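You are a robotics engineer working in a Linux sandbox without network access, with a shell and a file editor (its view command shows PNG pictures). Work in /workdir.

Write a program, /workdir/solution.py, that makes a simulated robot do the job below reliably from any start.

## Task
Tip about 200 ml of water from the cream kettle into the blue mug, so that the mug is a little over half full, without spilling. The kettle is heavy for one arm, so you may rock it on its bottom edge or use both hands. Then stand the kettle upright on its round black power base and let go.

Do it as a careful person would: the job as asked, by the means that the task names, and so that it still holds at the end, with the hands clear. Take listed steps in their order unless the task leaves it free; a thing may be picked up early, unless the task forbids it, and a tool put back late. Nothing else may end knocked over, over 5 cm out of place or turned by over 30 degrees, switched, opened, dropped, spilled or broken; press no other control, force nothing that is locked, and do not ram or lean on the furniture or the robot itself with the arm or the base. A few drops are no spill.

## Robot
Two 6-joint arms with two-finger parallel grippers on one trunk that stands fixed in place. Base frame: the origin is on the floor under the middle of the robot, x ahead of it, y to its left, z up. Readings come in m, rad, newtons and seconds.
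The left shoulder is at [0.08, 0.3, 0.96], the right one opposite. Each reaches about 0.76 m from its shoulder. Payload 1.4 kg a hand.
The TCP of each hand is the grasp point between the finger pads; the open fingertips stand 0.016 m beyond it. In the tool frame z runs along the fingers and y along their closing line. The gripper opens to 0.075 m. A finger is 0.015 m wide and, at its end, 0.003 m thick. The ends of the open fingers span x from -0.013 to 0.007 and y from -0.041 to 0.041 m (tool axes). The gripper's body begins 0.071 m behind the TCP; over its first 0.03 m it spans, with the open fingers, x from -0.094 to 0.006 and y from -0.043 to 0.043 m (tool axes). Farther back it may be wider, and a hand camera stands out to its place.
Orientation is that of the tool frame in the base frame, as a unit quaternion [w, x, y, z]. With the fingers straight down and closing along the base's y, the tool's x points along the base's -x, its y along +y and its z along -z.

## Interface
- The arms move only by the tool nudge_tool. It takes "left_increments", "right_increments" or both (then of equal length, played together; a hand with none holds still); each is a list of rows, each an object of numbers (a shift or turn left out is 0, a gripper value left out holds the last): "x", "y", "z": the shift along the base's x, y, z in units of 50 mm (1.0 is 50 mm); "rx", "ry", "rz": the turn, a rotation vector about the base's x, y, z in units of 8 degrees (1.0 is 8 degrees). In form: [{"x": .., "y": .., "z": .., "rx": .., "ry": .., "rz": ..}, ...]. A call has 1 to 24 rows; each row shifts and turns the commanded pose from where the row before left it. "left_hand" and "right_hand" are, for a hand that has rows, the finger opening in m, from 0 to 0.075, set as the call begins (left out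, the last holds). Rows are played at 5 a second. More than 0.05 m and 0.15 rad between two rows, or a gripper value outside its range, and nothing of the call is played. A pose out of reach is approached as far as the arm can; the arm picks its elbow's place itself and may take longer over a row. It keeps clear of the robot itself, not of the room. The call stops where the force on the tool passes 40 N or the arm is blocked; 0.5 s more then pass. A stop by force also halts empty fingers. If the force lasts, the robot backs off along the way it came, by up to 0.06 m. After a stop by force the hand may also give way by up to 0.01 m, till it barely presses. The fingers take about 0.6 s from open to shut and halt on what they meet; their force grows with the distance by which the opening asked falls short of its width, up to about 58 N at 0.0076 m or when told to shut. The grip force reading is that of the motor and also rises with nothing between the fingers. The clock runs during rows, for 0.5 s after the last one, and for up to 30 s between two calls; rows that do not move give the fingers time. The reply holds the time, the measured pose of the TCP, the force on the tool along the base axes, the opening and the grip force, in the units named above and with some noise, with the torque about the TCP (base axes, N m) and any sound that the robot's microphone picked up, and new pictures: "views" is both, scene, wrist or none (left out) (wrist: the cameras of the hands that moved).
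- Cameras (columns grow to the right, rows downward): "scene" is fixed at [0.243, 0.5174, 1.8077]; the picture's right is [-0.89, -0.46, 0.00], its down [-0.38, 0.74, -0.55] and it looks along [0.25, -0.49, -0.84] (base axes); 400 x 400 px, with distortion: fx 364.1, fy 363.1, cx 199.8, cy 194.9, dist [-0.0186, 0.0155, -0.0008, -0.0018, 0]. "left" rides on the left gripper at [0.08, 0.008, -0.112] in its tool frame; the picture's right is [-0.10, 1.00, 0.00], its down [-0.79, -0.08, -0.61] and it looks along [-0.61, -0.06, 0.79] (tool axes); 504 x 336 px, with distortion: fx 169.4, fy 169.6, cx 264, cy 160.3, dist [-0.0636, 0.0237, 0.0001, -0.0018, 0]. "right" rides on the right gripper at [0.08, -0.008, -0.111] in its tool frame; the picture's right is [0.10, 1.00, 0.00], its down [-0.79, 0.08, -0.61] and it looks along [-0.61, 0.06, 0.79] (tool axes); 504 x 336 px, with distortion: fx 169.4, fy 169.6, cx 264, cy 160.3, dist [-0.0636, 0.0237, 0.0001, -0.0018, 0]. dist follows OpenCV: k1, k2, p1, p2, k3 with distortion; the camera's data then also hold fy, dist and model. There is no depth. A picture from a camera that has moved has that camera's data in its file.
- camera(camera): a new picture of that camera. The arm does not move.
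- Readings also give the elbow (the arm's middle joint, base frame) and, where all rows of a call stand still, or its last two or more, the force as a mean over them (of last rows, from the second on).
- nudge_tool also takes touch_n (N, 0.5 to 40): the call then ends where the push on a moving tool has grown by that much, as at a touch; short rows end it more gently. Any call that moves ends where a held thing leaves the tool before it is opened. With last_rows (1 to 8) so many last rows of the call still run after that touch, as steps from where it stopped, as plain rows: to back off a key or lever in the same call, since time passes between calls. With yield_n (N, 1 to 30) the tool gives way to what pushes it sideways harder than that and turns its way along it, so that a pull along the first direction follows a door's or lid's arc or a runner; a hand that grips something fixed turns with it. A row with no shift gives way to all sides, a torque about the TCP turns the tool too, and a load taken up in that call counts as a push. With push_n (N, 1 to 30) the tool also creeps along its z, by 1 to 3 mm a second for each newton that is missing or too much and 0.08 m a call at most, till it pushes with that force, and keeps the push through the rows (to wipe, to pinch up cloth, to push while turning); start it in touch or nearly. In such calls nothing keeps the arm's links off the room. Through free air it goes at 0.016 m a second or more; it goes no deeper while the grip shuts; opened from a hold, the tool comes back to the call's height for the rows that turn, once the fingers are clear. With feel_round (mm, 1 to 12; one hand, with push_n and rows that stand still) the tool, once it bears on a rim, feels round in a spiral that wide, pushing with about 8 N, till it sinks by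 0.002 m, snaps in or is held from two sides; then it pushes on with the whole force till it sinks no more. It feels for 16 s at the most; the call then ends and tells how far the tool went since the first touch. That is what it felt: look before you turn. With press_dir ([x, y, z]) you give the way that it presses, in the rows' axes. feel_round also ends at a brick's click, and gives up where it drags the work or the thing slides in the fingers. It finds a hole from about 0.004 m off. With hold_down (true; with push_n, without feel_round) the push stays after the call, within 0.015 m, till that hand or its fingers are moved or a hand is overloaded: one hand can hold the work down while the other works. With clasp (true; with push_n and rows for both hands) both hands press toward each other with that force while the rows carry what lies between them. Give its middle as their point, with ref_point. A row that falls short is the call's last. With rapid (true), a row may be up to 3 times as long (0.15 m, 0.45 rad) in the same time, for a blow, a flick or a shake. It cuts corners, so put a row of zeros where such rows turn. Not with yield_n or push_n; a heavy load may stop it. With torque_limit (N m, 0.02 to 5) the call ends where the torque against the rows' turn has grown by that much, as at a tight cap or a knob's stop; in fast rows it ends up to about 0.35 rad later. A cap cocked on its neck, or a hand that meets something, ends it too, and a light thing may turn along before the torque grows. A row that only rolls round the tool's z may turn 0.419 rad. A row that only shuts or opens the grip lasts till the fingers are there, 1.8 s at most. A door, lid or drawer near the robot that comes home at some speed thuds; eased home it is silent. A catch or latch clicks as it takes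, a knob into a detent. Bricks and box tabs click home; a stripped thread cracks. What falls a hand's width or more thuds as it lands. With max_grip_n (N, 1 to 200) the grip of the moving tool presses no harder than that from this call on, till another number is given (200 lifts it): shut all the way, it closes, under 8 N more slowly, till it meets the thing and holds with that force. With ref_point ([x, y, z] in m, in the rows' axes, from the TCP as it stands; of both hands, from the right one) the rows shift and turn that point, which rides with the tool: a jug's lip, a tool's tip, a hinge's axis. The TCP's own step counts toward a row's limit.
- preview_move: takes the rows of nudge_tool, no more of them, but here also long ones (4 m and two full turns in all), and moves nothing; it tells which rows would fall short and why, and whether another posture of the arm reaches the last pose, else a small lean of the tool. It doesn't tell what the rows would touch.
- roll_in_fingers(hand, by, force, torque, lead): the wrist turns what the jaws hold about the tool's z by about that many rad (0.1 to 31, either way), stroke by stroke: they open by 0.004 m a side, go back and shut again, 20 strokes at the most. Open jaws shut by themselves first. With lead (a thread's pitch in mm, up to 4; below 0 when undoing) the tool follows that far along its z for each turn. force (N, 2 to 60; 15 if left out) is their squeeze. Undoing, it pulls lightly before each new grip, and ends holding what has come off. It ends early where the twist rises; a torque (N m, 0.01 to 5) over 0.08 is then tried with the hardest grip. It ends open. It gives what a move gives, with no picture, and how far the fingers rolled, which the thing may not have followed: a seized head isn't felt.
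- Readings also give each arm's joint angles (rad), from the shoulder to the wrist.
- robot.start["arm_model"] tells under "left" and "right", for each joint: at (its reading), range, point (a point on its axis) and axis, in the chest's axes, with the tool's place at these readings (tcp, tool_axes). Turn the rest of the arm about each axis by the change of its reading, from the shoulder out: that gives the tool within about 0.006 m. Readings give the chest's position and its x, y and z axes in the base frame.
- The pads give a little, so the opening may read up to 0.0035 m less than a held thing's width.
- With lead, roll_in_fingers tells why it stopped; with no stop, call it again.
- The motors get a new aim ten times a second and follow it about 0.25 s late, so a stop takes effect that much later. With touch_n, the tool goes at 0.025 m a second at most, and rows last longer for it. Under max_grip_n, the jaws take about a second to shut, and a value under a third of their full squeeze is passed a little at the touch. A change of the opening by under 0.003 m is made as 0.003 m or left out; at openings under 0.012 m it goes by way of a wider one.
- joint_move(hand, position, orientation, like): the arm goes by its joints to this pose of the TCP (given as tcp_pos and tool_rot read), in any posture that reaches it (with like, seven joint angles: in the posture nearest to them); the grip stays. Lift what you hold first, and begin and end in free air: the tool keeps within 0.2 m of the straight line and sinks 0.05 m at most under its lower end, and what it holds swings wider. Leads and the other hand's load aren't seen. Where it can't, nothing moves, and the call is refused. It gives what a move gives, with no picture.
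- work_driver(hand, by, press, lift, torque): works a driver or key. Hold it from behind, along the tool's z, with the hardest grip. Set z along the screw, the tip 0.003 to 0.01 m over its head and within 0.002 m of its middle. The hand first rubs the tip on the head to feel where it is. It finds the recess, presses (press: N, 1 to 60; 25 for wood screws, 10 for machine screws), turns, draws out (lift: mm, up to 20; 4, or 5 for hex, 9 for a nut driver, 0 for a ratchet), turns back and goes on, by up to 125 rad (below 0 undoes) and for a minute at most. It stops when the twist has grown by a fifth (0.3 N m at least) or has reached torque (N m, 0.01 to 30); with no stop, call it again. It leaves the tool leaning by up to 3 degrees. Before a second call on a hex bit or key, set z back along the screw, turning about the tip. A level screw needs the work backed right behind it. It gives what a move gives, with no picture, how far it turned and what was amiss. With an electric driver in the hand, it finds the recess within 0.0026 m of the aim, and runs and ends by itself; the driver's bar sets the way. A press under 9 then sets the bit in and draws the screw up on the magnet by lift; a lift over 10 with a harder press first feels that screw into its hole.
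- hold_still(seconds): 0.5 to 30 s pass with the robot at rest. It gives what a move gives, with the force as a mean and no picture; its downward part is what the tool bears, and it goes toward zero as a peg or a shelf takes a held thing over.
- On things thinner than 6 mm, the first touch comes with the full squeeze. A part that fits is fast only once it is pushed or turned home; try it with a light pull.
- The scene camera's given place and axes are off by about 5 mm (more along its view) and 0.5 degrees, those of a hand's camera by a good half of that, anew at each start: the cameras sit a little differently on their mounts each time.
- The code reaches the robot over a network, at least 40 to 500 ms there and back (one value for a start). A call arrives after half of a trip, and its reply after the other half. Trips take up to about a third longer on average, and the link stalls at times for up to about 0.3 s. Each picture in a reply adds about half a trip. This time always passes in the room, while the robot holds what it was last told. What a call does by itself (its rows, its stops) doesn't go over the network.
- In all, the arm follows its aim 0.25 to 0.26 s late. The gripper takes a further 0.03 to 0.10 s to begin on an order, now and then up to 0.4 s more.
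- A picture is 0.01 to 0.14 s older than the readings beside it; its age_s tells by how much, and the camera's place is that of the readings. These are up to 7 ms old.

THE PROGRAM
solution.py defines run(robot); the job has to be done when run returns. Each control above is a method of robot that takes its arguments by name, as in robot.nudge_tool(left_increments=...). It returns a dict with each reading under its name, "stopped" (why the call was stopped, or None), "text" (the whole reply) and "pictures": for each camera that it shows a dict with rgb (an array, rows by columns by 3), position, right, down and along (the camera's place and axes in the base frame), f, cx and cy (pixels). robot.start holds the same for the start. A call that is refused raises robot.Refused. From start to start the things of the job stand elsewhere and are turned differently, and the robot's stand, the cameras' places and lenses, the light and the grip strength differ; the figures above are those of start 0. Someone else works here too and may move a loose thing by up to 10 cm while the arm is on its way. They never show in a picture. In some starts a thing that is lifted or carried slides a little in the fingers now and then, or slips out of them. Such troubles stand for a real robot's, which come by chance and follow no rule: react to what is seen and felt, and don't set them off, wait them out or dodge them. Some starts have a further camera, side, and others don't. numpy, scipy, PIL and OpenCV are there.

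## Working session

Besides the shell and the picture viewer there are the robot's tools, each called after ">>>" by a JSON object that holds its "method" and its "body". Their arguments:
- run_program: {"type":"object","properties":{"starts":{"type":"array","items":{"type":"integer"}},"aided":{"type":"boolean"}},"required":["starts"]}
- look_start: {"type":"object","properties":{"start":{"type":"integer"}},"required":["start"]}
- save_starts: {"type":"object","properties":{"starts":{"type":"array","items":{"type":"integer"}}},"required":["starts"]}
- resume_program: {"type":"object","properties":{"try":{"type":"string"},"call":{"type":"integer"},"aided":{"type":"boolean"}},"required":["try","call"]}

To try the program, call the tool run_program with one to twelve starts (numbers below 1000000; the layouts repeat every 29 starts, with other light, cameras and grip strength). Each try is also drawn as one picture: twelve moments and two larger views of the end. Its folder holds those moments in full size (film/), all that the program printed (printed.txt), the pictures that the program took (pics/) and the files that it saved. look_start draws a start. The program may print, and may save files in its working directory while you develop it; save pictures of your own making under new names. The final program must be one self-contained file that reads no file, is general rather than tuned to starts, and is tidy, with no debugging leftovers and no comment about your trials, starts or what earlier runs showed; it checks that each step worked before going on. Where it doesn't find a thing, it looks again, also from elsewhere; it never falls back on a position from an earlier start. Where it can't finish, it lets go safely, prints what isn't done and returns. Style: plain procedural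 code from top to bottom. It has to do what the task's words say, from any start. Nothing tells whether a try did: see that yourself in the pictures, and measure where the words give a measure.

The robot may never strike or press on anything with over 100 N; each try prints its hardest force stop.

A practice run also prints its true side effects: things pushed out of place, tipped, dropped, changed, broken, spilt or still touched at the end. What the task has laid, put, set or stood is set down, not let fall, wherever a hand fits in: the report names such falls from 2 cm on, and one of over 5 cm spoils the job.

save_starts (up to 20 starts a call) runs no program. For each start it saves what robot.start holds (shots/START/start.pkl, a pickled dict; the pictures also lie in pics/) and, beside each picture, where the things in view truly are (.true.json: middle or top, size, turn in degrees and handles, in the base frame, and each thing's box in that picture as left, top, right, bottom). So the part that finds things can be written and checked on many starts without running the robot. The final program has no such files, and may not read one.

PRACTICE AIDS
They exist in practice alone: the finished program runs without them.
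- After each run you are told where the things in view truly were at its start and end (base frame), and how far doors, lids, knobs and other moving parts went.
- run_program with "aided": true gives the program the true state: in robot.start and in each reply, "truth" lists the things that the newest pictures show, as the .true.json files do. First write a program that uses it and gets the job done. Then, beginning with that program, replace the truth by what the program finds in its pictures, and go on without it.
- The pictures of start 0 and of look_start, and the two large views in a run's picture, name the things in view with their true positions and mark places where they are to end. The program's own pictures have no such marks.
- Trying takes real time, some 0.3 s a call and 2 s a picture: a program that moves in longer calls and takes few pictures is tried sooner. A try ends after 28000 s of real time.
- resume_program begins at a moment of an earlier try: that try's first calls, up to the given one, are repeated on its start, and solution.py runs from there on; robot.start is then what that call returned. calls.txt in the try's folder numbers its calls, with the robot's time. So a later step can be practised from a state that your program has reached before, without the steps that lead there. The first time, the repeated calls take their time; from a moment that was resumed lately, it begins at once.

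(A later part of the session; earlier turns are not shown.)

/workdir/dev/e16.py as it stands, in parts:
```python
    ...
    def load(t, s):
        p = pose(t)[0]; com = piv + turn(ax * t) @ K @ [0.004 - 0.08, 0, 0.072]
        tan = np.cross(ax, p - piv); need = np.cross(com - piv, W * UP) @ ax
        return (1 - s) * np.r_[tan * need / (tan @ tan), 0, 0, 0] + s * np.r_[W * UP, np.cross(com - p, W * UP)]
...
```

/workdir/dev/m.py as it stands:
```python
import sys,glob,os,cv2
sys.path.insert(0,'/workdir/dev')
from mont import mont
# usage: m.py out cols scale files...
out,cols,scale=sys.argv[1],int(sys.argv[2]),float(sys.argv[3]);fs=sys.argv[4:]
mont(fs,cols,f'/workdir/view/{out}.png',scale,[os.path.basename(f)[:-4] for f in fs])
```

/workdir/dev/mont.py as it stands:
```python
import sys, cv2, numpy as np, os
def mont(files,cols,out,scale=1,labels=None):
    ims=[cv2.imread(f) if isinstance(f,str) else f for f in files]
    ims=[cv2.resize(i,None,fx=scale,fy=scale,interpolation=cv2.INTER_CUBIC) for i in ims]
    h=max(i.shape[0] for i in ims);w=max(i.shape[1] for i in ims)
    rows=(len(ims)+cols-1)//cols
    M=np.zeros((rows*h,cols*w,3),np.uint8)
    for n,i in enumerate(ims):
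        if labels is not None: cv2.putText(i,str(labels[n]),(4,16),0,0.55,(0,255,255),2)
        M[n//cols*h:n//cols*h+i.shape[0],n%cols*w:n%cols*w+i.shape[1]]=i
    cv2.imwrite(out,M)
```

```bash
cd /workdir; cat src/10_arm.py; cat src/dbg.py; cat dev/mk.sh
```

```text
import cv2
import numpy as np
from scipy.spatial.transform import Rotation

DEG = np.pi / 180
UP = np.array([0.0, 0.0, 1.0])

# The arms: joints are base turn, shoulder, elbow, wrist pitch, wrist yaw and roll.
SHOULDER = {"left": np.array([0.06, 0.3, 0.96]), "right": np.array([0.06, -0.3, 0.96])}
UPPER_ARM, FOREARM, WRIST_LINK, ELBOW_BEND = 0.264, 0.25234, 0.074, 0.24008
WRIST_TO_TCP = np.array([0.044, 0.0, 0.1663])
LEVEL_HAND = np.array([[0, 0, 1.0], [0, 1, 0], [-1, 0, 0]])
JOINT_LOW = np.array([-140, -85, 19, -86, -86, -116]) * DEG
JOINT_HIGH = np.array([140, 116, 170, 86, 86, 116]) * DEG
STIFFNESS = np.array([80, 80, 80, 28, 10, 11.0])
FRICTION = np.array([0.2, 0.7, 0.6, 0.45, 0.35, 0.35]) * DEG
DROOP = np.array([0.0, 0.3, -0.2, -0.5, 0.0, 0.0]) * DEG

# The newest reply, and for each arm what it was asked for and what it was told.
state = {}


def unit(angle):
    return np.array([np.cos(angle), np.sin(angle), 0.0])


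def bearing(vector):
    return np.arctan2(vector[1], vector[0])


def wrap(angle):
    return (angle + np.pi) % (2 * np.pi) - np.pi


def flat(vector):
    return np.hypot(vector[0], vector[1])


def turn(vector):
    return Rotation.from_rotvec(vector).as_matrix()


def turn_of(matrix):
    return Rotation.from_matrix(matrix).as_rotvec()


def about(axis, angle):
    c, s = np.cos(angle), np.sin(angle)
    if axis == "x":
        return np.array([[1, 0, 0], [0, c, -s], [0, s, c]])
    if axis == "y":
        return np.array([[c, 0, s], [0, 1, 0], [-s, 0, c]])
    return np.array([[c, -s, 0], [s, c, 0], [0, 0, 1]])


def hand(heading, pitch, roll=0.0):
    """Tool axes for fingers that point along heading and down by pitch; unrolled, the camera is underneath."""
    return about("z", heading) @ about("y", pitch) @ about("x", roll) @ LEVEL_HAND


def joints_for(side, place, axes):
    """Joint angles for a tool pose, and the reach in m that is to spare there."""
    wrist = place - axes @ WRIST_TO_TCP - SHOULDER[side]
    swing = bearing(wrist)
    local = about("z", -swing) @ axes @ LEVEL_HAND.T
    yaw = np.arcsin(np.clip(local[1, 0], -1, 1))
    pitch = np.arctan2(-local[2, 0], local[0, 0])
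    rest = (about("y", pitch) @ about("z", yaw)).T @ local
    out = flat(wrist) - 0.02 - WRIST_LINK * np.cos(pitch)
    up = wrist[2] + WRIST_LINK * np.sin(pitch)
    span = np.hypot(out, up)
    reached = min(span, UPPER_ARM + FOREARM - 0.0012)
    bend = np.arccos(max((reached**2 - UPPER_ARM**2 - FOREARM**2) / (2 * UPPER_ARM * FOREARM), -1))
    shoulder = np.arctan2(out, up) - np.arctan2(FOREARM * np.sin(bend), UPPER_ARM + FOREARM * np.cos(bend))
    elbow = bend + ELBOW_BEND
    angles = [swing, shoulder, elbow, pitch + np.pi / 2 - shoulder - elbow, yaw, np.arctan2(rest[2, 1], rest[1, 1])]
    return np.array(angles), UPPER_ARM + FOREARM - span


def arm_points(side, joints):
    """Shoulder, elbow, forearm's end, wrist and TCP for these joint angles, and the tool axes."""
    swing, shoulder, elbow, wrist_pitch, yaw, roll = joints
    fore, pitch = shoulder + elbow - ELBOW_BEND, shoulder + elbow + wrist_pitch - np.pi / 2
    links = [[0.02, 0, 0], [UPPER_ARM * np.sin(shoulder), 0, UPPER_ARM * np.cos(shoulder)],
             [FOREARM * np.sin(fore), 0, FOREARM * np.cos(fore)],
             [WRIST_LINK * np.cos(pitch), 0, -WRIST_LINK * np.sin(pitch)]]
    points = np.cumsum(links, axis=0) @ about("z", swing).T + SHOULDER[side]
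    axes = about("z", swing) @ about("y", pitch) @ about("z", yaw) @ about("x", roll) @ LEVEL_HAND
    return np.vstack([points, points[-1] + axes @ WRIST_TO_TCP]), axes


def pose_for(side, joints):
    points, axes = arm_points(side, joints)
    return points[-1], axes


def joints_to(side, place, axes):
    """As joints_for, but for a true pose: allows for the error last seen in the hand's reading."""
    error = state[side]["error"]
    return joints_for(side, place - error[3:], turn(-error[:3]) @ axes)


def spare_reach(side, place, axes):
    """Reach to spare at a pose; below zero it is too far, or beyond a joint's range."""
    joints, spare = joints_to(side, place, axes)
    beyond = np.delete(np.maximum(JOINT_LOW - joints, joints - JOINT_HIGH), 2).max()
    return min(spare, -0.3 * beyond)


def give(side, joints, load):
    """How far each joint has to be told beyond its angle for the TCP to exert a load (force, then torque)."""
    place, axes = pose_for(side, joints)
    nearby = [pose_for(side, joints + 1e-5 * step) for step in np.eye(6)]
    levers = np.array([np.r_[p - place, turn_of(a @ axes.T)] for p, a in nearby]) / 1e-5
    return levers @ load / STIFFNESS


def measured(side):
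    w, x, y, z = state["reply"][side + "_tool_rot"]
    return np.array(state["reply"][side + "_tcp_pos"]), Rotation.from_quat([x, y, z, w]).as_matrix()


def grip_width(side):
    return state["reply"][side + "_grip_width"]


def corrected(side, place, axes):
    error = state[side]["error"]
    return place + error[3:], turn(error[:3]) @ axes


def actual(side):
    return corrected(side, *measured(side))


def sent(side):
    return corrected(side, *pose_for(side, state[side]["joints"]))


def restart_from_here(side):
    state.setdefault(side, {"error": np.zeros(6)}).update(
        told=measured(side), joints=joints_for(side, *measured(side))[0], way=np.zeros(6), trim=np.zeros(6))


def line(side, place, axes=None, step=0.03, swing=0.11):
    """Poses on a straight line from where the hand was last sent."""
    start, start_axes = sent(side)
    whole = np.zeros(3) if axes is None else turn_of(axes @ start_axes.T)
    count = max(1, int(np.ceil(max(np.linalg.norm(place - start) / step, np.linalg.norm(whole) / swing))))
    return [(start + (place - start) * k / count, turn(whole * k / count) @ start_axes) for k in range(1, count + 1)]


def follow(robot, side, poses, opening=None, loads=None, **options):
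    """Takes a hand through poses, allowing for the joints' droop and friction. False if it was stopped."""
    arm, rows, told = state[side], [], [state[side]["told"]]
    for index, (place, axes) in enumerate(poses):
        joints = joints_to(side, place, axes)[0]
        arm["way"] = np.clip(arm["way"] + (joints - arm["joints"]) / (0.4 * DEG), -1, 1)
        arm["joints"] = joints
        aim = joints + DROOP + FRICTION * arm["way"] + arm["trim"]
        if loads is not None:
            aim = aim + give(side, joints, loads[index])
        goal, goal_axes = pose_for(side, np.clip(aim, JOINT_LOW, JOINT_HIGH))
        start, start_axes = told[-1]
        shift, spin = goal - start, turn_of(goal_axes @ start_axes.T)
        count = int(max(np.linalg.norm(shift) / 0.048, np.linalg.norm(spin) / 0.145)) + 1
        row = dict(zip(("x", "y", "z", "rx", "ry", "rz"), (np.r_[shift / 0.05, spin / (8 * DEG)] / count).tolist()))
        rows += [row] * count
        told.append((goal, goal_axes))
    arm["told"] = told[-1]
    if opening is not None:
        options[side + "_hand"] = opening
    for first in range(0, len(rows), 24):
        state["reply"] = robot.nudge_tool(**{side + "_increments": rows[first:first + 24]}, **options)
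        if state["reply"]["stopped"]:
            print(f"The {side} arm was stopped: {state['reply']['stopped']}")
            restart_from_here(side)
            return False
    return True


def move(robot, side, place, axes=None, step=0.03, **options):
    return follow(robot, side, line(side, place, axes, step), **options)


def set_fingers(robot, side, opening, force=200, rows=5):
    return follow(robot, side, [sent(side)] * rows, opening, max_grip_n=force)


def settle(robot, side, within=0.0025, tries=4):
    """In free air, trims the command till the hand reads where it was sent."""
    arm = state[side]
    for _ in range(tries):
        if np.linalg.norm(actual(side)[0] - sent(side)[0]) < within:
            break
        miss = arm["joints"] - joints_for(side, *measured(side))[0]
        arm["way"] = np.clip(arm["way"] + miss / (0.4 * DEG), -1, 1)
        arm["trim"] = np.clip(arm["trim"] + 0.5 * miss, -1.5 * DEG, 1.5 * DEG)
        follow(robot, side, [sent(side)] * 2)


import pickle
np.set_printoptions(precision=3, suppress=True, linewidth=170)
LOG = []; FITS = []
def fmt(v, n=1): return '[' + ' '.join(f'{x:.{n}f}' for x in v) + ']'
def truth():
    T = {}
    for t in state["reply"].get("truth", []):
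        if t['name'] == 'mug' and t['centre'][0] > 0.72: continue
        T[t['name']] = t
    return T
def true_kettle():
    k = truth()['kettle']; a = k['yaw'] * DEG
    return np.r_[k['centre'][:2], 0.876] - 0.0315 * unit(a), a
def true_mug():
    k = truth()['mug']; a = k['yaw'] * DEG
    return np.r_[k['centre'][:2], 0.86] - 0.019 * unit(a), a
def say(side, tag=''):
    r = state["reply"]; p, R = actual(side); w = sent(side); T = truth()
    LOG.append((tag, side, w, state[side]['told'], {k: v for k, v in r.items() if k != 'pictures'})); pickle.dump(LOG, open('log.pkl', 'wb'))
    s = f"{tag:6s} {r['clock']:.0f} {side[0]} p={fmt(p,3)} ypr={fmt(Rotation.from_matrix(R@LEVEL_HAND.T).as_euler('ZYX')/DEG,0)} e={fmt((p-w[0])*1000,0)} r={fmt(turn_of(R@w[1].T)/DEG,0)} w={grip_width(side)*1000:.1f}"
    k = T.get('kettle')
    if k: s += f" K{fmt(true_kettle()[0][:2],3)} y{k['yaw']:.0f} t{k['tilt']}"
    k = T.get('kettle base')
    if k: s += f" B{fmt(k['centre'][:2],3)} y{k['yaw']:.0f}"
    k = T.get('mug')
    if k: s += f" M{fmt(true_mug()[0][:2],3)} y{k['yaw']:.0f} z{k['foot_top_z'][0]} t{k['tilt']}"
    for n in ('kettle', 'mug'):
        x = {a: v for a, v in T.get(n, {}).items() if a not in ('name', 'centre', 'size', 'yaw', 'tilt', 'foot_top_z', 'handles', 'box')}
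        if x: s += f' {x}'
    for n in ('kettle lid', 'kettle switch'):
        if n in T and abs(T[n]['now']) > 0.5: s += f" {n[7:]}{T[n]['now']}"
    print(s)
def snap(robot, cam):
    r = robot.camera(camera=cam)
    if 'truth' in r: state["reply"] = {**state["reply"], 'truth': r['truth']}
    return r["pictures"][cam]
STATES = {}
RESUMED = None
class Spy:
    def __init__(self, robot):
        self.robot, self.start, self.Refused, self.n = robot, robot.start, robot.Refused, RESUMED[0] if RESUMED else 0
    def __getattr__(self, name):
        def call(*a, **k):
            r = getattr(self.robot, name)(*a, **k); self.n += 1
            STATES[self.n] = pickle.dumps({k: v for k, v in state.items() if k not in ('reply', 'pictures')} | {'reply': {k: v for k, v in (r if 'clock' in r and 'left_tcp_pos' in r else state['reply']).items() if k != 'pictures'}})
            pickle.dump(STATES, open('states.pkl', 'wb'))
            return r
        return call
def begin(robot):
    state["reply"] = robot.start
    if RESUMED: state.update(pickle.loads(RESUMED[1]))
    else:
        for side in SHOULDER: restart_from_here(side)
    return Spy(robot)
#!/bin/sh
# mk.sh NAME [RUN CALL [KEY]]
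cd /workdir; cat $(ls src/[1-8]*.py) src/dbg.py dev/$1.py > solution.py
[ -n "$2" ] && python -c "
import pickle;print('\\nRESUMED =',repr(($3,pickle.load(open('runs/$2/states.pkl','rb'))[${4:-$3}])))" >> solution.py
python -c "import ast;ast.parse(open('solution.py').read())"
```

```bash
cd /workdir; cat src/20_see.py; cat dev/e10.py
```

```text
# The things. A kettle's axes stand on the middle of its foot, x toward the spout; a mug's x is its handle.
BENCH, FOOT = 0.86, 0.876
S = dict(r0=0.0815, r1=0.0594, band=0.016, top=0.196, beak=0.0767, beakw=0.25, base=0.0896, basez=0.003,
         h0=0.1778, h1=0.1052, h2=0.1217, h2z=0.159, h3=0.1268, h3z=0.069, h4=0.1163, h4z=0.0465, h5=0.0358, tube=0.0109,
         ga=77.0, gw=0.0128, g0=0.034, g1=0.1404,
         mr=0.0393, mfoot=0.037, mtop=0.095, mh1=0.0708, mh1z=0.053, mh2=0.0318, mtube=0.006)
DARK, BLUE, ANY = 0, 1, 2


def kettle_radius(z):
    return S['r0'] + (S['r1'] - S['r0']) * z / 0.196


def ring(radius, z, count):
    angles = np.linspace(-np.pi, np.pi, count, endpoint=False)
    return np.c_[radius * np.cos(angles), radius * np.sin(angles), np.full(count, z)]


def edge(points, inside, kind, keep=True, closed=False):
    """Rows of an outline: a point, its tangent, the way to the thing's own side, and the kind of edge."""
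    along = np.roll(points, -1, 0) - np.roll(points, 1, 0) if closed else np.gradient(points, axis=0)
    inward = inside - points
    along, inward = (v / np.linalg.norm(v, axis=1, keepdims=True) for v in (along, inward))
    return np.c_[points, along, inward, np.full(len(points), kind), np.broadcast_to(keep, len(points))]


def smooth_path(corners, count):
    """Evenly spaced points on a rounded path through (x, z) corners."""
    path = np.array([[x, 0, z] for x, z in corners])
    lengths = np.r_[0, np.cumsum(np.linalg.norm(np.diff(path, axis=0), axis=1))]
    return np.stack([np.interp(np.linspace(0, lengths[-1], count), lengths, c) for c in path.T], 1)


def tube_edges(path, radius, eye, kind):
    aside = np.cross(np.gradient(path, axis=0), eye - path)
    aside *= radius / np.linalg.norm(aside, axis=1, keepdims=True)
    return [edge(path + sign * aside, path, kind) for sign in (-1, 1)]


def cone_edges(low, high, eye, kind, count):
    """The two sides of a cone's silhouette, between rings given as (radius, z)."""
    slope = (high[0] - low[0]) / (high[1] - low[1])
    half = np.arccos(np.clip((low[0] + slope * (eye[2] - low[1])) / flat(eye), -1, 1))
    radii, heights = np.linspace(low, high, count).T
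    axis = heights[:, None] * UP
    return [edge(axis + radii[:, None] * unit(bearing(eye) + sign * half), axis, kind, 0 < half < np.pi) for sign in (-1, 1)]


def drop_hidden(rows, eye, radius_at, top):
    """Unmarks the rows that lie behind a round body."""
    sight = eye - rows[:, :3]
    sight /= np.linalg.norm(sight, axis=1, keepdims=True)
    probe = rows[:, None, :3] + sight[:, None] * np.linspace(0.004, 0.24, 40)[:, None]
    z = probe[..., 2]
    within = (z > 0) & (z < top) & (np.hypot(probe[..., 0], probe[..., 1]) < radius_at(z) - 0.0015)
    rows[within.any(1), 10] = 0
    return rows


def handle_path(count):
    return smooth_path([(-0.066, S['h0']), (-S['h1'], S['h0']), (-S['h2'], S['h2z']), (-S['h3'], S['h3z']), (-S['h4'], S['h4z']), (-0.080, S['h5'])], count)


def kettle_outline(eye):
    rim = ring(S['r1'], S['top'], 64)
    rim[:, :2] *= 1 + (S['beak'] / S['r1'] - 1) * np.exp(-(np.arctan2(rim[:, 1:2], rim[:, :1]) / S['beakw']) ** 2)
    band = ring(kettle_radius(S['band']), S['band'], 64)
    heights = np.r_[np.linspace(S['g0'], S['g1'], 12), S['g1'], np.linspace(S['g1'], S['g0'], 12), S['g0']]
    across = np.r_[np.full(12, -S['gw']), 0, np.full(12, S['gw']), 0]
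    angles = S['ga'] * DEG + across / kettle_radius(heights)
    gauge = np.c_[kettle_radius(heights) * np.cos(angles), kettle_radius(heights) * np.sin(angles), heights]
    near = lambda points: (points * (eye - points))[:, :2].sum(1) > 0.25 * np.hypot(*points[:, :2].T) * np.linalg.norm(eye - points, axis=1)
    handle = handle_path(22)
    body = np.vstack([edge(rim, (S['top'] + 0.006) * UP, DARK, closed=True),
                      edge(band, band - UP, DARK, near(band), closed=True),
                      edge(gauge, gauge.mean(0), DARK, near(gauge), closed=True),
                      *cone_edges((kettle_radius(0.03), 0.03), (kettle_radius(0.18), 0.18), eye, ANY, 14)])
    sight = (eye - body[:, :3]) / np.linalg.norm(eye - body[:, :3], axis=1, keepdims=True)
    offset = handle_path(40)[None] - body[:, None, :3]
    ahead = (offset * sight[:, None]).sum(2)
    body[((ahead > 0) & ((offset**2).sum(2) - ahead**2 < 0.015**2)).any(1), 10] = 0
    return drop_hidden(np.vstack([body, *tube_edges(handle, S['tube'], eye, DARK)]), eye, kettle_radius, 0.195)


def base_outline(eye, kettle_on=True):
    low, high = ring(S['base'], BENCH - FOOT, 48), ring(S['base'], S['basez'], 48)
    front = (low * (eye - low))[:, :2].sum(1) > 0
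    rows = np.vstack([edge(low, 0 * UP, DARK, front, closed=True), edge(high, 0 * UP, DARK, ~front, closed=True)])
    return drop_hidden(rows, eye, lambda z: kettle_radius(z) + 0.008, 0.2)


def mug_outline(eye):
    rim, foot = ring(S['mr'], S['mtop'], 36), ring(S['mfoot'], 0.002, 36)
    front = (foot * (eye - foot))[:, :2].sum(1) > 0
    t = np.linspace(-1.3, 1.3, 12)
    handle = np.c_[0.039 + (S['mh1'] - 0.039) * np.cos(t), 0 * t, S['mh1z'] + S['mh2'] * np.sin(t)]
    rows = np.vstack([edge(rim, S['mtop'] * UP, ANY, closed=True), edge(foot, 0.01 * UP, BLUE, front, closed=True),
                      *cone_edges((S['mfoot'], 0.012), (S['mr'], 0.085), eye, BLUE, 8), *tube_edges(handle, S['mtube'], eye, ANY)])
    return drop_hidden(rows, eye, lambda z: 0.038, 0.094)


def project(picture, points):
    """Pixels of points in the base frame."""
    offset = points - picture["position"]
    depth = np.maximum(offset @ picture["along"], 0.01)
    x, y = (np.clip(offset @ picture[way] / depth, -2, 2) for way in ("right", "down"))
    k1, k2, p1, p2, k3 = picture.get("dist", np.zeros(5))
    r2 = x * x + y * y
    grow = 1 + r2 * (k1 + r2 * (k2 + r2 * k3))
    u = x * grow + 2 * p1 * x * y + p2 * (r2 + 2 * x * x)
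    v = y * grow + 2 * p2 * x * y + p1 * (r2 + 2 * y * y)
    return np.stack([picture["f"] * u + picture["cx"], picture.get("fy", picture["f"]) * v + picture["cy"]], -1)


def robot_mask(picture, camera):
    """The pixels that the robot's own arms and hands may cover."""
    mask = np.zeros(picture["rgb"].shape[:2], np.uint8)
    for side in SHOULDER:
        place, axes = measured(side)
        half = grip_width(side) / 2
        parts = [[(x, sign * y, z) for z, xs, ys in ((0.018, (-0.013, 0.007), (half, half + 0.004)),
                                                     (-0.062, (-0.09, 0.007), (half, half + 0.028))) for x in xs for y in ys] for sign in (-1, 1)]
        parts.append([(x, y, z) for x in (-0.094, 0.008) for y in (-0.05, 0.05) for z in (-0.055, -0.14)])
        for part in parts:
            corners = project(picture, place + np.array(part) @ axes.T)
            cv2.fillConvexPoly(mask, cv2.convexHull(corners.astype(np.int32)), 1)
        if side != camera:
            points = arm_points(side, joints_for(side, place, axes)[0])[0]
            for point in np.vstack([np.linspace(a, b, 8) for a, b in zip(points[:3], points[1:4])]):
                depth = (point - picture["position"]) @ picture["along"]
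                if depth > 0.08:
                    cv2.circle(mask, project(picture, point).astype(int).tolist(), int(0.05 * picture["f"] / depth), 1, -1)
    return cv2.dilate(mask, np.ones((7, 7), np.uint8))


def prepare(picture, camera):
    """Adds layers to a picture: brightness and warmth of colour against the light nearby, and 1 where the robot isn't in the way."""
    picture = {key: np.array(value, float) if key in ("position", "right", "down", "along") else value
               for key, value in picture.items()}
    rgb = cv2.GaussianBlur(picture["rgb"].astype(np.float32), (0, 0), 0.7)
    light = cv2.GaussianBlur(rgb.mean(2), (0, 0), 12) + 30
    shade, warmth = rgb.mean(2) / light, (rgb[..., 0] - rgb[..., 2]) / light
    picture["layers"] = np.dstack([shade, warmth, 1 - robot_mask(picture, camera)]).astype(np.float32)
    picture["pivot"] = measured(camera)[0] if camera in SHOULDER else picture["position"]
    return picture


def sample(layers, pixels):
    """The layers at pixels of any shape; 0 beyond the picture."""
    grid = pixels.reshape(-1, pixels.shape[-2], 2).astype(np.float32)
    values = [cv2.remap(layers, part[..., 0], part[..., 1], cv2.INTER_LINEAR) for part in np.array_split(grid, len(grid) // 30000 + 1)]
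    return np.concatenate(values).reshape(*pixels.shape[:-1], -1)


def edge_strength(layers, pixels, normals, kinds, gap=1.0):
    """How well the picture shows edges of these kinds at pixels (..., n, 2), and whether they can be seen."""
    inner, outer = sample(layers, pixels + gap * normals), sample(layers, pixels - gap * normals)
    darker, bluer = np.moveaxis(outer - inner, -1, 0)[:2]
    strength = np.where(kinds == DARK, darker, np.where(kinds == BLUE, bluer, np.hypot(darker, 1.5 * bluer)))
    seen = np.minimum(inner[..., 2], outer[..., 2]) > 0.99
    return np.maximum(strength, 0) * seen, seen


def as_read(picture, points, error):
    """Where points seem to be for a camera whose pose is off by error (a turn about its pivot, then a shift)."""
    return picture["pivot"] + (points - picture["pivot"] - error[3:6]) @ turn(error[:3])


def outline_in(picture, model, values):
    """The model's visible outline: a function that gives its pixels for other values, its normals and its kinds."""
    eye = picture["pivot"] + values[3:6] + turn(values[:3]) @ (picture["position"] - picture["pivot"])
    parts = [outline((eye - origin) @ axes) for outline, origin, axes in model(values[6:])]
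    parts = [rows[rows[:, 10] > 0] for rows in parts]

    def pixels(values, nudge=None):
        points = [origin + (rows[:, :3] + (0 if nudge is None else 0.001 * rows[:, nudge:nudge + 3])) @ axes.T
                  for rows, (_, origin, axes) in zip(parts, model(values[6:]))]
        return project(picture, as_read(picture, np.vstack(points), values))

    here = pixels(values)
    along, inward = pixels(values, 3) - here, pixels(values, 6) - here
    normals = along[:, ::-1] * [1, -1] / (np.linalg.norm(along, axis=1, keepdims=True) + 1e-9)
    normals *= np.sign((normals * inward).sum(1, keepdims=True))
    return pixels, normals, np.vstack(parts)[:, 9]


def refine(picture, model, values, prior, spread, reaches=(6, 4, 3, 2, 2)):
    """Pulls the model onto the picture's edges. Gives the values, the share of edges found and the share in sight."""
    free = np.flatnonzero(spread)
    for reach in reaches:
        pixels, normals, kinds = outline_in(picture, model, values)
        here, offsets = pixels(values), np.arange(-reach, reach + 0.1, 0.25)
        strength, seen = edge_strength(picture["layers"], here + offsets[:, None, None] * normals, normals, kinds)
        best = np.argmax(strength * np.exp(-0.5 * (offsets[:, None] / (1.2 * reach)) ** 2) ** 0.5, 0)
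        miss, height = offsets[best], strength[best, np.arange(len(best))]
        trust = np.clip((height - 0.03) / 0.12, 0, 1) * seen.all(0) * (np.abs(miss) < reach)
        slopes = np.stack([((pixels(values + 1e-4 * np.eye(len(values))[k]) - here) * normals).sum(1) / 1e-4 for k in free], 1)
        step = np.zeros(len(free))
        for _ in range(4):
            weight = trust / (1 + ((miss - slopes @ step) / (0.3 * reach)) ** 2) / 1.5**2
            step = np.linalg.solve(slopes.T @ (weight[:, None] * slopes) + np.diag(spread[free] ** -2.0),
                                   slopes.T @ (weight * miss) + (prior - values)[free] / spread[free] ** 2)
        values = values.copy()
        values[free] += step
    in_sight = seen.all(0)
    found = trust * np.exp(-0.5 * (miss - slopes @ step) ** 2)
    return values, found.sum() / max(in_sight.sum(), 1), in_sight.mean()


def kettle_axes(spout, tilt=0.0, lean=0.0):
    return about("z", spout) @ about("y", tilt) @ about("x", lean)


def standing_kettle(values):
    """Values: the kettle's x, y and spout bearing, and the base's offset from it."""
    x, y, spout, base_x, base_y = values
    return [(kettle_outline, np.array([x, y, FOOT]), about("z", spout)),
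            (base_outline, np.array([x + base_x, y + base_y, FOOT]), np.eye(3))]


def standing_mug(values):
    """Values: the mug's x, y and handle bearing."""
    return [(mug_outline, np.array([values[0], values[1], BENCH]), about("z", values[2]))]


def slide_into_place(picture, model, values, spread, span):
    """Slides the outline over the picture, by up to span pixels, to where it fits best."""
    pixels, normals, kinds = outline_in(picture, model, values)
    here, steps = pixels(values), np.arange(-span, span + 1, 2.0)
    shifts = np.stack(np.meshgrid(steps, steps), -1).reshape(-1, 1, 2)
    strength = edge_strength(picture["layers"], here + shifts, normals, kinds, 2.5)[0]
    best = shifts[np.argmax(np.minimum(strength, 0.4).mean(1)), 0]
    slopes = np.stack([(pixels(values + 1e-4 * step) - here).mean(0) / 1e-4 for step in np.eye(len(values))], 1)
    weighted = slopes * spread**2
    return values + weighted.T @ np.linalg.solve(weighted @ slopes.T, best)


def look_by_hand(robot, side, model, guess, spread, span=30, doubt=1.0):
    """Fits a thing in a hand's picture and learns the error of that hand's reading. None if it isn't there."""
    picture = prepare(snap(robot, side), side)
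    prior = np.r_[state[side]["error"], guess]
    spread = np.r_[doubt * np.repeat([3 * DEG, 0.01], 3), spread]
    values = slide_into_place(picture, model, prior, spread, span)
    values, found, in_sight = refine(picture, model, values, prior, spread)
    print(f'  fit {side} rot{fmt(values[:3] / DEG)} sh{fmt(values[3:6] * 1000)} d{fmt((values[6:] - guess) * 1000, 0)} q={found:.2f} s={in_sight:.2f}')
    FITS.append((picture, model.__name__, values, prior, spread)); pickle.dump(FITS, open('fits.pkl', 'wb'))
    if found < 0.4 or in_sight < 0.25:
        return None
    state[side]["error"] = values[:6]
    return values[6:]


def knob_of(c, a):
    k = c - 0.013 * unit(a); k[2] = 1.088
    return k

def knob_pose(side, knob, off):
    h = bearing(knob - SHOULDER[side]) + off
    for p in np.arange(5, -8.5, -1) * DEG:
        R = hand(h, p); place = knob - 0.002 * R[:, 2]
        if spare_reach(side, place, R) > 0.006: break
    return place, R

def span(side, knob):
    for off in np.arange(32, -1, -2) * DEG:
        if spare_reach(side, *knob_pose(side, knob, off)) > 0.003: break
    return off

def relax(robot, side):
    p, R = measured(side); w = state[side]['wanted']
    follow(robot, side, [(np.r_[p[:2], w[0][2]], w[1])] * 2)

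def drag(robot, side, d):
    p, R = state[side]['wanted']; u = d / np.linalg.norm(d); n = int(np.linalg.norm(d) / 0.004) + 1
    for i in range(0, n, 6):
        K = range(i + 1, min(i + 6, n) + 1)
        follow(robot, side, [(p + d * k / n, R) for k in K], loads=[np.r_[min(k, 4) * 1.2 * u - 1.5 * UP, 0, 0, 0] for k in K]); say(side, 'drag')
    follow(robot, side, [state[side]['wanted']] * 2)

def run(robot):
    begin(robot); snap(robot, 'scene')
    c0, a0 = true_kettle(); b = a0 + np.pi / 2; B = about('z', b); A = b > 0.3
    for side in SHOULDER:
        p = measured(side)[0]
        move(robot, side, np.r_[p[:2], max(p[2], 0.98)])
        move(robot, side, np.r_[0.36, SHOULDER[side][1], 1.12], hand(0, 50 * DEG))
    side = 'left'
    knob = knob_of(c0, a0); p, R = knob_pose(side, knob, 0)
    move(robot, side, p - 0.09 * R[:, 2] + 0.035 * UP, R, opening=0.06)
    move(robot, side, p + 0.025 * UP, step=0.015); move(robot, side, p - 0.008 * UP, step=0.008); say(side, 'down')
    set_fingers(robot, side, 0.0); say(side, 'grip'); relax(robot, side)
    goal = c0 + B @ ([-0.02, 0.03, 0] if A else [-0.052, 0.038, 0]); d = goal - c0
    drag(robot, side, d * (1 + 0.0075 / np.linalg.norm(d)))
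    want = b + (20 if A else 52) * DEG
    for stroke in range(5):
        c, a = true_kettle(); left = wrap(want - a)
        if left < 3 * DEG: break
        knob = knob_of(c, a); half = min(span(side, knob), left / 2)
        set_fingers(robot, side, 0.04, rows=2)
        p, R = knob_pose(side, knob, -half); p = p - 0.004 * UP
        follow(robot, side, line(side, p, R))
        set_fingers(robot, side, 0.0, rows=4); relax(robot, side); say(side, 'grip')
        p, R = state[side]['wanted']; c = p + 0.013 * unit(a) + 0.002 * R[:, 2]
        n = int(2 * half / (3 * DEG)) + 1
        Q = [about('z', 2 * half * k / n) for k in range(1, n + 1)]
        follow(robot, side, [(c + q @ (p - c), q @ R) for q in Q] + [(c + Q[-1] @ (p - c), Q[-1] @ R)], loads=[np.r_[0, 0, 0, 0, 0, 0.3]] * n + [np.zeros(6)]); say(side, f't{2*half/DEG:.0f}')
    print(state['reply']['left_gripper_force'])
    set_fingers(robot, side, 0.06, rows=3)
    p, R = state[side]['wanted']; move(robot, side, p + 0.035 * UP - 0.02 * R[:, 2], step=0.015); move(robot, side, p + 0.04 * UP - 0.12 * R[:, 2]); say(side, 'end')
```

```bash
cd /workdir; cat dev/e14.py; ls runs view | head -120; cat shots/1/*scene*.true.json 2>/dev/null | head -c 3000; ls shots/1 shots/1/pics
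```

```text
CAM = np.array([0.08, -0.008, -0.111])
def watch_pose(m):
    h = bearing(m - SHOULDER['right']); R = hand(h + 20 * DEG, 32 * DEG, -92 * DEG)
    eye = m + 0.07 * UP + 0.25 * (-0.5 * unit(h + 35 * DEG) + 0.866 * UP)
    return eye - R @ CAM, R

def run(robot):
    robot = begin(robot); snap(robot, 'scene')
    c, a = true_kettle(); phi = a + np.pi; m = c + 0.26 * unit(phi); m[2] = BENCH
    for side in SHOULDER:
        p, R = measured(side); q = Rotation.from_matrix(R).as_quat()
        state['reply'] = robot.joint_move(hand=side, position=(p + 0.01 * UP).tolist(), orientation=q[[3, 0, 1, 2]].tolist())
        restart_from_here(side); state[side]['told'] = (p + 0.01 * UP, R)
    move(robot, 'left', np.array([0.55, 0.38, 1.12]), hand(0, 10 * DEG))
    move(robot, 'right', *watch_pose(m), opening=0.0)
    side = 'left'; K = np.r_[c[:2], phi, 0, 0]; sp = [0, 0, 0, 0.004, 0.004]
    bar = c + 0.124 * unit(a) + 0.12 * UP; R = hand(phi + 85 * DEG, -10 * DEG)
    move(robot, side, bar - 0.12 * R[:, 2] + 0.01 * UP, hand(phi + 85 * DEG, 20 * DEG)); look_by_hand(robot, side, standing_kettle, K, sp)
    move(robot, side, bar - 0.05 * R[:, 2], R, opening=0.05); look_by_hand(robot, side, standing_kettle, K, sp, 14, 0.5)
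    move(robot, side, bar + 0.004 * R[:, 2], R, step=0.01)
    set_fingers(robot, side, 0.0); say(side, 'grip')
    p0, R0 = actual(side); piv = c + 0.08 * unit(phi); ax = unit(phi + np.pi / 2)
    def pose(t): Q = turn(ax * t); return piv + Q @ (p0 - piv), Q @ R0
    def load(t):
        tan = np.cross(ax, pose(t)[0] - piv); return np.r_[tan / np.linalg.norm(tan) * 5 * (1 - t / (36 * DEG)) * min(1, t / (4 * DEG)), 0, 0, 0]
    t = 0
    for t1 in (20, 40, 60, 64, 66, 68, 70, 72, 74, 76, 78, 80, 82, 84, 86, 88):
        T = np.arange(t + 1, t1 + 0.1, 1.0) * DEG; t = t1; T = np.r_[T, T[-1], T[-1]]
        follow(robot, side, [pose(x) for x in T], loads=[load(x) for x in T])
        if t >= 60: snap(robot, 'right')
        say(side, f't{t}')
    snap(robot, 'scene')
runs:
003_start23
004_start23
005_start23
006_start23
007_start23
008_start23
009_start23
010_start23
011_start23
012_start4
013_start23
014_start4
015_start23
016_start23
017_start4
018_start4
018_start6
019_start6
020_start6
021_start6
022_start6
023_start6
024_start6
025_start6
026_start6
027_start6
028_start6

view:
a.png
k.png
sc0.png
sc1.png
sc2.png
side.png
shots/1:
pics
start.pkl

shots/1/pics:
000_left.json
000_left.png
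000_left.true.json
000_right.json
000_right.png
000_right.true.json
000_scene.json
000_scene.png
000_scene.true.json
000_side.json
000_side.png
000_side.true.json
```

>>> {"method": "look_start", "body": {"start": 1}}

```text
clock: 0.0
left_tcp_pos: [0.3063, 0.3025, 0.882]
left_tool_rot: [-0.002, -0.001, 1.0, 0.003]
left_force: [-0.1, 0.1, -0.3]
left_moment: [0.03, 0.01, -0.04]
left_grip_width: 0.0751
left_gripper_force: 0.1
left_joint angles: [-0.005, 0.148, 0.0, 2.065, 0.93, 1.576, -0.003]
left_elbow: [0.119, 0.3, 1.221]
right_tcp_pos: [0.3974, -0.3014, 0.8842]
right_tool_rot: [0.001, 0.0, 1.0, 0.002]
right_force: [-0.6, -0.5, -0.4]
right_moment: [-0.02, 0.01, -0.01]
right_grip_width: 0.0751
right_gripper_force: 0.1
right_joint angles: [-0.005, 0.466, 0.0, 1.63, 1.042, 1.567, -0.005]
right_elbow: [0.199, -0.3009, 1.1962]
chest position: [-0.0001, -0.0001, 0.9601]
chest axes: [[1.0, 0.0, 0.0], [0.0, 1.0, 0.0], [0.0, 0.0, 1.0]]
pictures: runs/029_start1/pics/000_scene.png, runs/029_start1/pics/000_right.png, runs/029_start1/pics/000_left.png, runs/029_start1/pics/000_side.png
```

```bash
cd /workdir; python m.py a 2 1.6 runs/029_start1/pics/000_scene.png runs/029_start1/pics/000_side.png 2>&1 | tail -1; python - <<'E'
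import json
for f in ['scene','side']:
    for t in json.load(open(f'shots/1/pics/000_{f}.true.json')) if isinstance(json.load(open(f'shots/1/pics/000_{f}.true.json')),list) else json.load(open(f'shots/1/pics/000_{f}.true.json')).get('things',[]):
        print(f,{k:v for k,v in t.items() if k!='box'})
E
```

```text
python3.13: can't open file '/workdir/m.py': [Errno 2] No such file or directory
scene {'name': 'kettle', 'centre': [0.794, 0.068, 0.974], 'size': [0.219, 0.156, 0.196], 'yaw': -45.0, 'tilt': 0, 'foot_top_z': [0.876, 1.072], 'handles': [[0.861, 0.002, 0.989]]}
scene {'name': 'mug', 'centre': [0.438, -0.121, 0.907], 'size': [0.116, 0.078, 0.095], 'yaw': 21.0, 'tilt': 0, 'foot_top_z': [0.86, 0.955], 'handles': [[0.488, -0.102, 0.915]]}
scene {'name': 'kettle base', 'centre': [0.772, 0.091, 0.871], 'size': [0.179, 0.179, 0.023], 'yaw': -45.0, 'tilt': 0, 'foot_top_z': [0.86, 0.883]}
scene {'name': 'ukulele', 'centre': [0.779, -0.41, 0.894], 'size': [0.19, 0.541, 0.068], 'yaw': -137.0, 'tilt': 0, 'foot_top_z': [0.86, 0.928]}
scene {'name': 'cleaning sponge', 'centre': [0.587, -0.007, 0.875], 'corners': [[0.54, -0.018, 0.882], [0.576, -0.054, 0.882], [0.633, 0.003, 0.878], [0.597, 0.039, 0.878]], 'top_z': 0.89}
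scene {'name': 'plug', 'centre': [0.511, 0.61, 0.886], 'size': [0.068, 0.068, 0.027], 'yaw': -45.0, 'tilt': 0, 'foot_top_z': [0.872, 0.899], 'handles': [[0.511, 0.61, 0.895]]}
scene {'name': 'tap head', 'centre': [0.585, 0.514, 1.009], 'handles': [[0.554, 0.483, 1.018]], 'moves': 'turns', 'axis': [0.0, 0.0, 1.0], 'pivot': [0.6, 0.529, 0.986], 'now': 0.0, 'shut_open': [0.0, 85.0]}
scene {'name': 'ukulele a string', 'centre': [0.757, -0.412, 0.929], 'handles': [[0.697, -0.35, 0.93]], 'moves': 'slides', 'axis': [0.0, 0.0, -1.0], 'now': -0.0, 'shut_open': [0.0, 0.003]}
scene {'name': 'ukulele e string', 'centre': [0.765, -0.404, 0.929], 'handles': [[0.706, -0.341, 0.93]], 'moves': 'slides', 'axis': [0.0, 0.0, -1.0], 'now': -0.0, 'shut_open': [0.0, 0.003]}
scene {'name': 'ukulele c string', 'centre': [0.774, -0.397, 0.929], 'handles': [[0.715, -0.333, 0.93]], 'moves': 'slides', 'axis': [0.0, 0.0, -1.0], 'now': -0.0, 'shut_open': [0.0, 0.003]}
scene {'name': 'ukulele g string', 'centre': [0.782, -0.389, 0.929], 'handles': [[0.724, -0.324, 0.93]], 'moves': 'slides', 'axis': [0.0, 0.0, -1.0], 'now': -0.0, 'shut_open': [0.0, 0.003]}
scene {'name': 'picks drawer', 'centre': [0.748, -0.242, 0.66], 'handles': [[0.601, -0.389, 0.68]], 'moves': 'slides', 'axis': [-0.71, -0.71, 0.0], 'now': 0.0, 'shut_open': [0.0, 0.35]}
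scene {'name': 'bench tuner', 'centre': [0.82, -0.24, 0.87], 'size': [0.13, 0.06, 0.02], 'yaw': -45.0, 'tilt': 0, 'foot_top_z': [0.86, 0.88]}
scene {'name': 'kettle switch', 'centre': [0.743, -0.017, 0.898], 'handles': [[0.742, -0.022, 0.902]], 'moves': 'turns', 'axis': [0.97, -0.26, 0.0], 'pivot': [0.753, 0.021, 0.898], 'now': 0.0, 'shut_open': [0.0, 14.0]}
side {'name': 'kettle', 'centre': [0.794, 0.068, 0.974], 'size': [0.219, 0.156, 0.196], 'yaw': -45.0, 'tilt': 0, 'foot_top_z': [0.876, 1.072], 'handles': [[0.861, 0.002, 0.989]]}
side {'name': 'mug', 'centre': [0.438, -0.121, 0.907], 'size': [0.116, 0.078, 0.095], 'yaw': 21.0, 'tilt': 0, 'foot_top_z': [0.86, 0.955], 'handles': [[0.488, -0.102, 0.915]]}
side {'name': 'kettle base', 'centre': [0.772, 0.091, 0.871], 'size': [0.179, 0.179, 0.023], 'yaw': -45.0, 'tilt': 0, 'foot_top_z': [0.86, 0.883]}
side {'name': 'ukulele', 'centre': [0.779, -0.41, 0.894], 'size': [0.19, 0.541, 0.068], 'yaw': -137.0, 'tilt': 0, 'foot_top_z': [0.86, 0.928]}
side {'name': 'cleaning sponge', 'centre': [0.587, -0.007, 0.875], 'corners': [[0.54, -0.018, 0.882], [0.576, -0.054, 0.882], [0.633, 0.003, 0.878], [0.597, 0.039, 0.878]], 'top_z': 0.89}
side {'name': 'plug', 'centre': [0.511, 0.61, 0.886], 'size': [0.068, 0.068, 0.027], 'yaw': -45.0, 'tilt': 0, 'foot_top_z': [0.872, 0.899], 'handles': [[0.511, 0.61, 0.895]]}
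side {'name': 'tap head', 'centre': [0.585, 0.514, 1.009], 'handles': [[0.554, 0.483, 1.018]], 'moves': 'turns', 'axis': [0.0, 0.0, 1.0], 'pivot': [0.6, 0.529, 0.986], 'now': 0.0, 'shut_open': [0.0, 85.0]}
side {'name': 'ukulele a string', 'centre': [0.757, -0.412, 0.929], 'handles': [[0.697, -0.35, 0.93]], 'moves': 'slides', 'axis': [0.0, 0.0, -1.0], 'now': -0.0, 'shut_open': [0.0, 0.003]}
side {'name': 'ukulele e string', 'centre': [0.765, -0.404, 0.929], 'handles': [[0.706, -0.341, 0.93]], 'moves': 'slides', 'axis': [0.0, 0.0, -1.0], 'now': -0.0, 'shut_open': [0.0, 0.003]}
side {'name': 'ukulele c string', 'centre': [0.774, -0.397, 0.929], 'handles': [[0.715, -0.333, 0.93]], 'moves': 'slides', 'axis': [0.0, 0.0, -1.0], 'now': -0.0, 'shut_open': [0.0, 0.003]}
side {'name': 'ukulele g string', 'centre': [0.782, -0.389, 0.929], 'handles': [[0.724, -0.324, 0.93]], 'moves': 'slides', 'axis': [0.0, 0.0, -1.0], 'now': -0.0, 'shut_open': [0.0, 0.003]}
side {'name': 'picks drawer', 'centre': [0.748, -0.242, 0.66], 'handles': [[0.601, -0.389, 0.68]], 'moves': 'slides', 'axis': [-0.71, -0.71, 0.0], 'now': 0.0, 'shut_open': [0.0, 0.35]}
side {'name': 'bench tuner', 'centre': [0.82, -0.24, 0.87], 'size': [0.13, 0.06, 0.02], 'yaw': -45.0, 'tilt': 0, 'foot_top_z': [0.86, 0.88]}
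side {'name': 'kettle switch', 'centre': [0.743, -0.017, 0.898], 'handles': [[0.742, -0.022, 0.902]], 'moves': 'turns', 'axis': [0.97, -0.26, 0.0], 'pivot': [0.753, 0.021, 0.898], 'now': 0.0, 'shut_open': [0.0, 14.0]}
```

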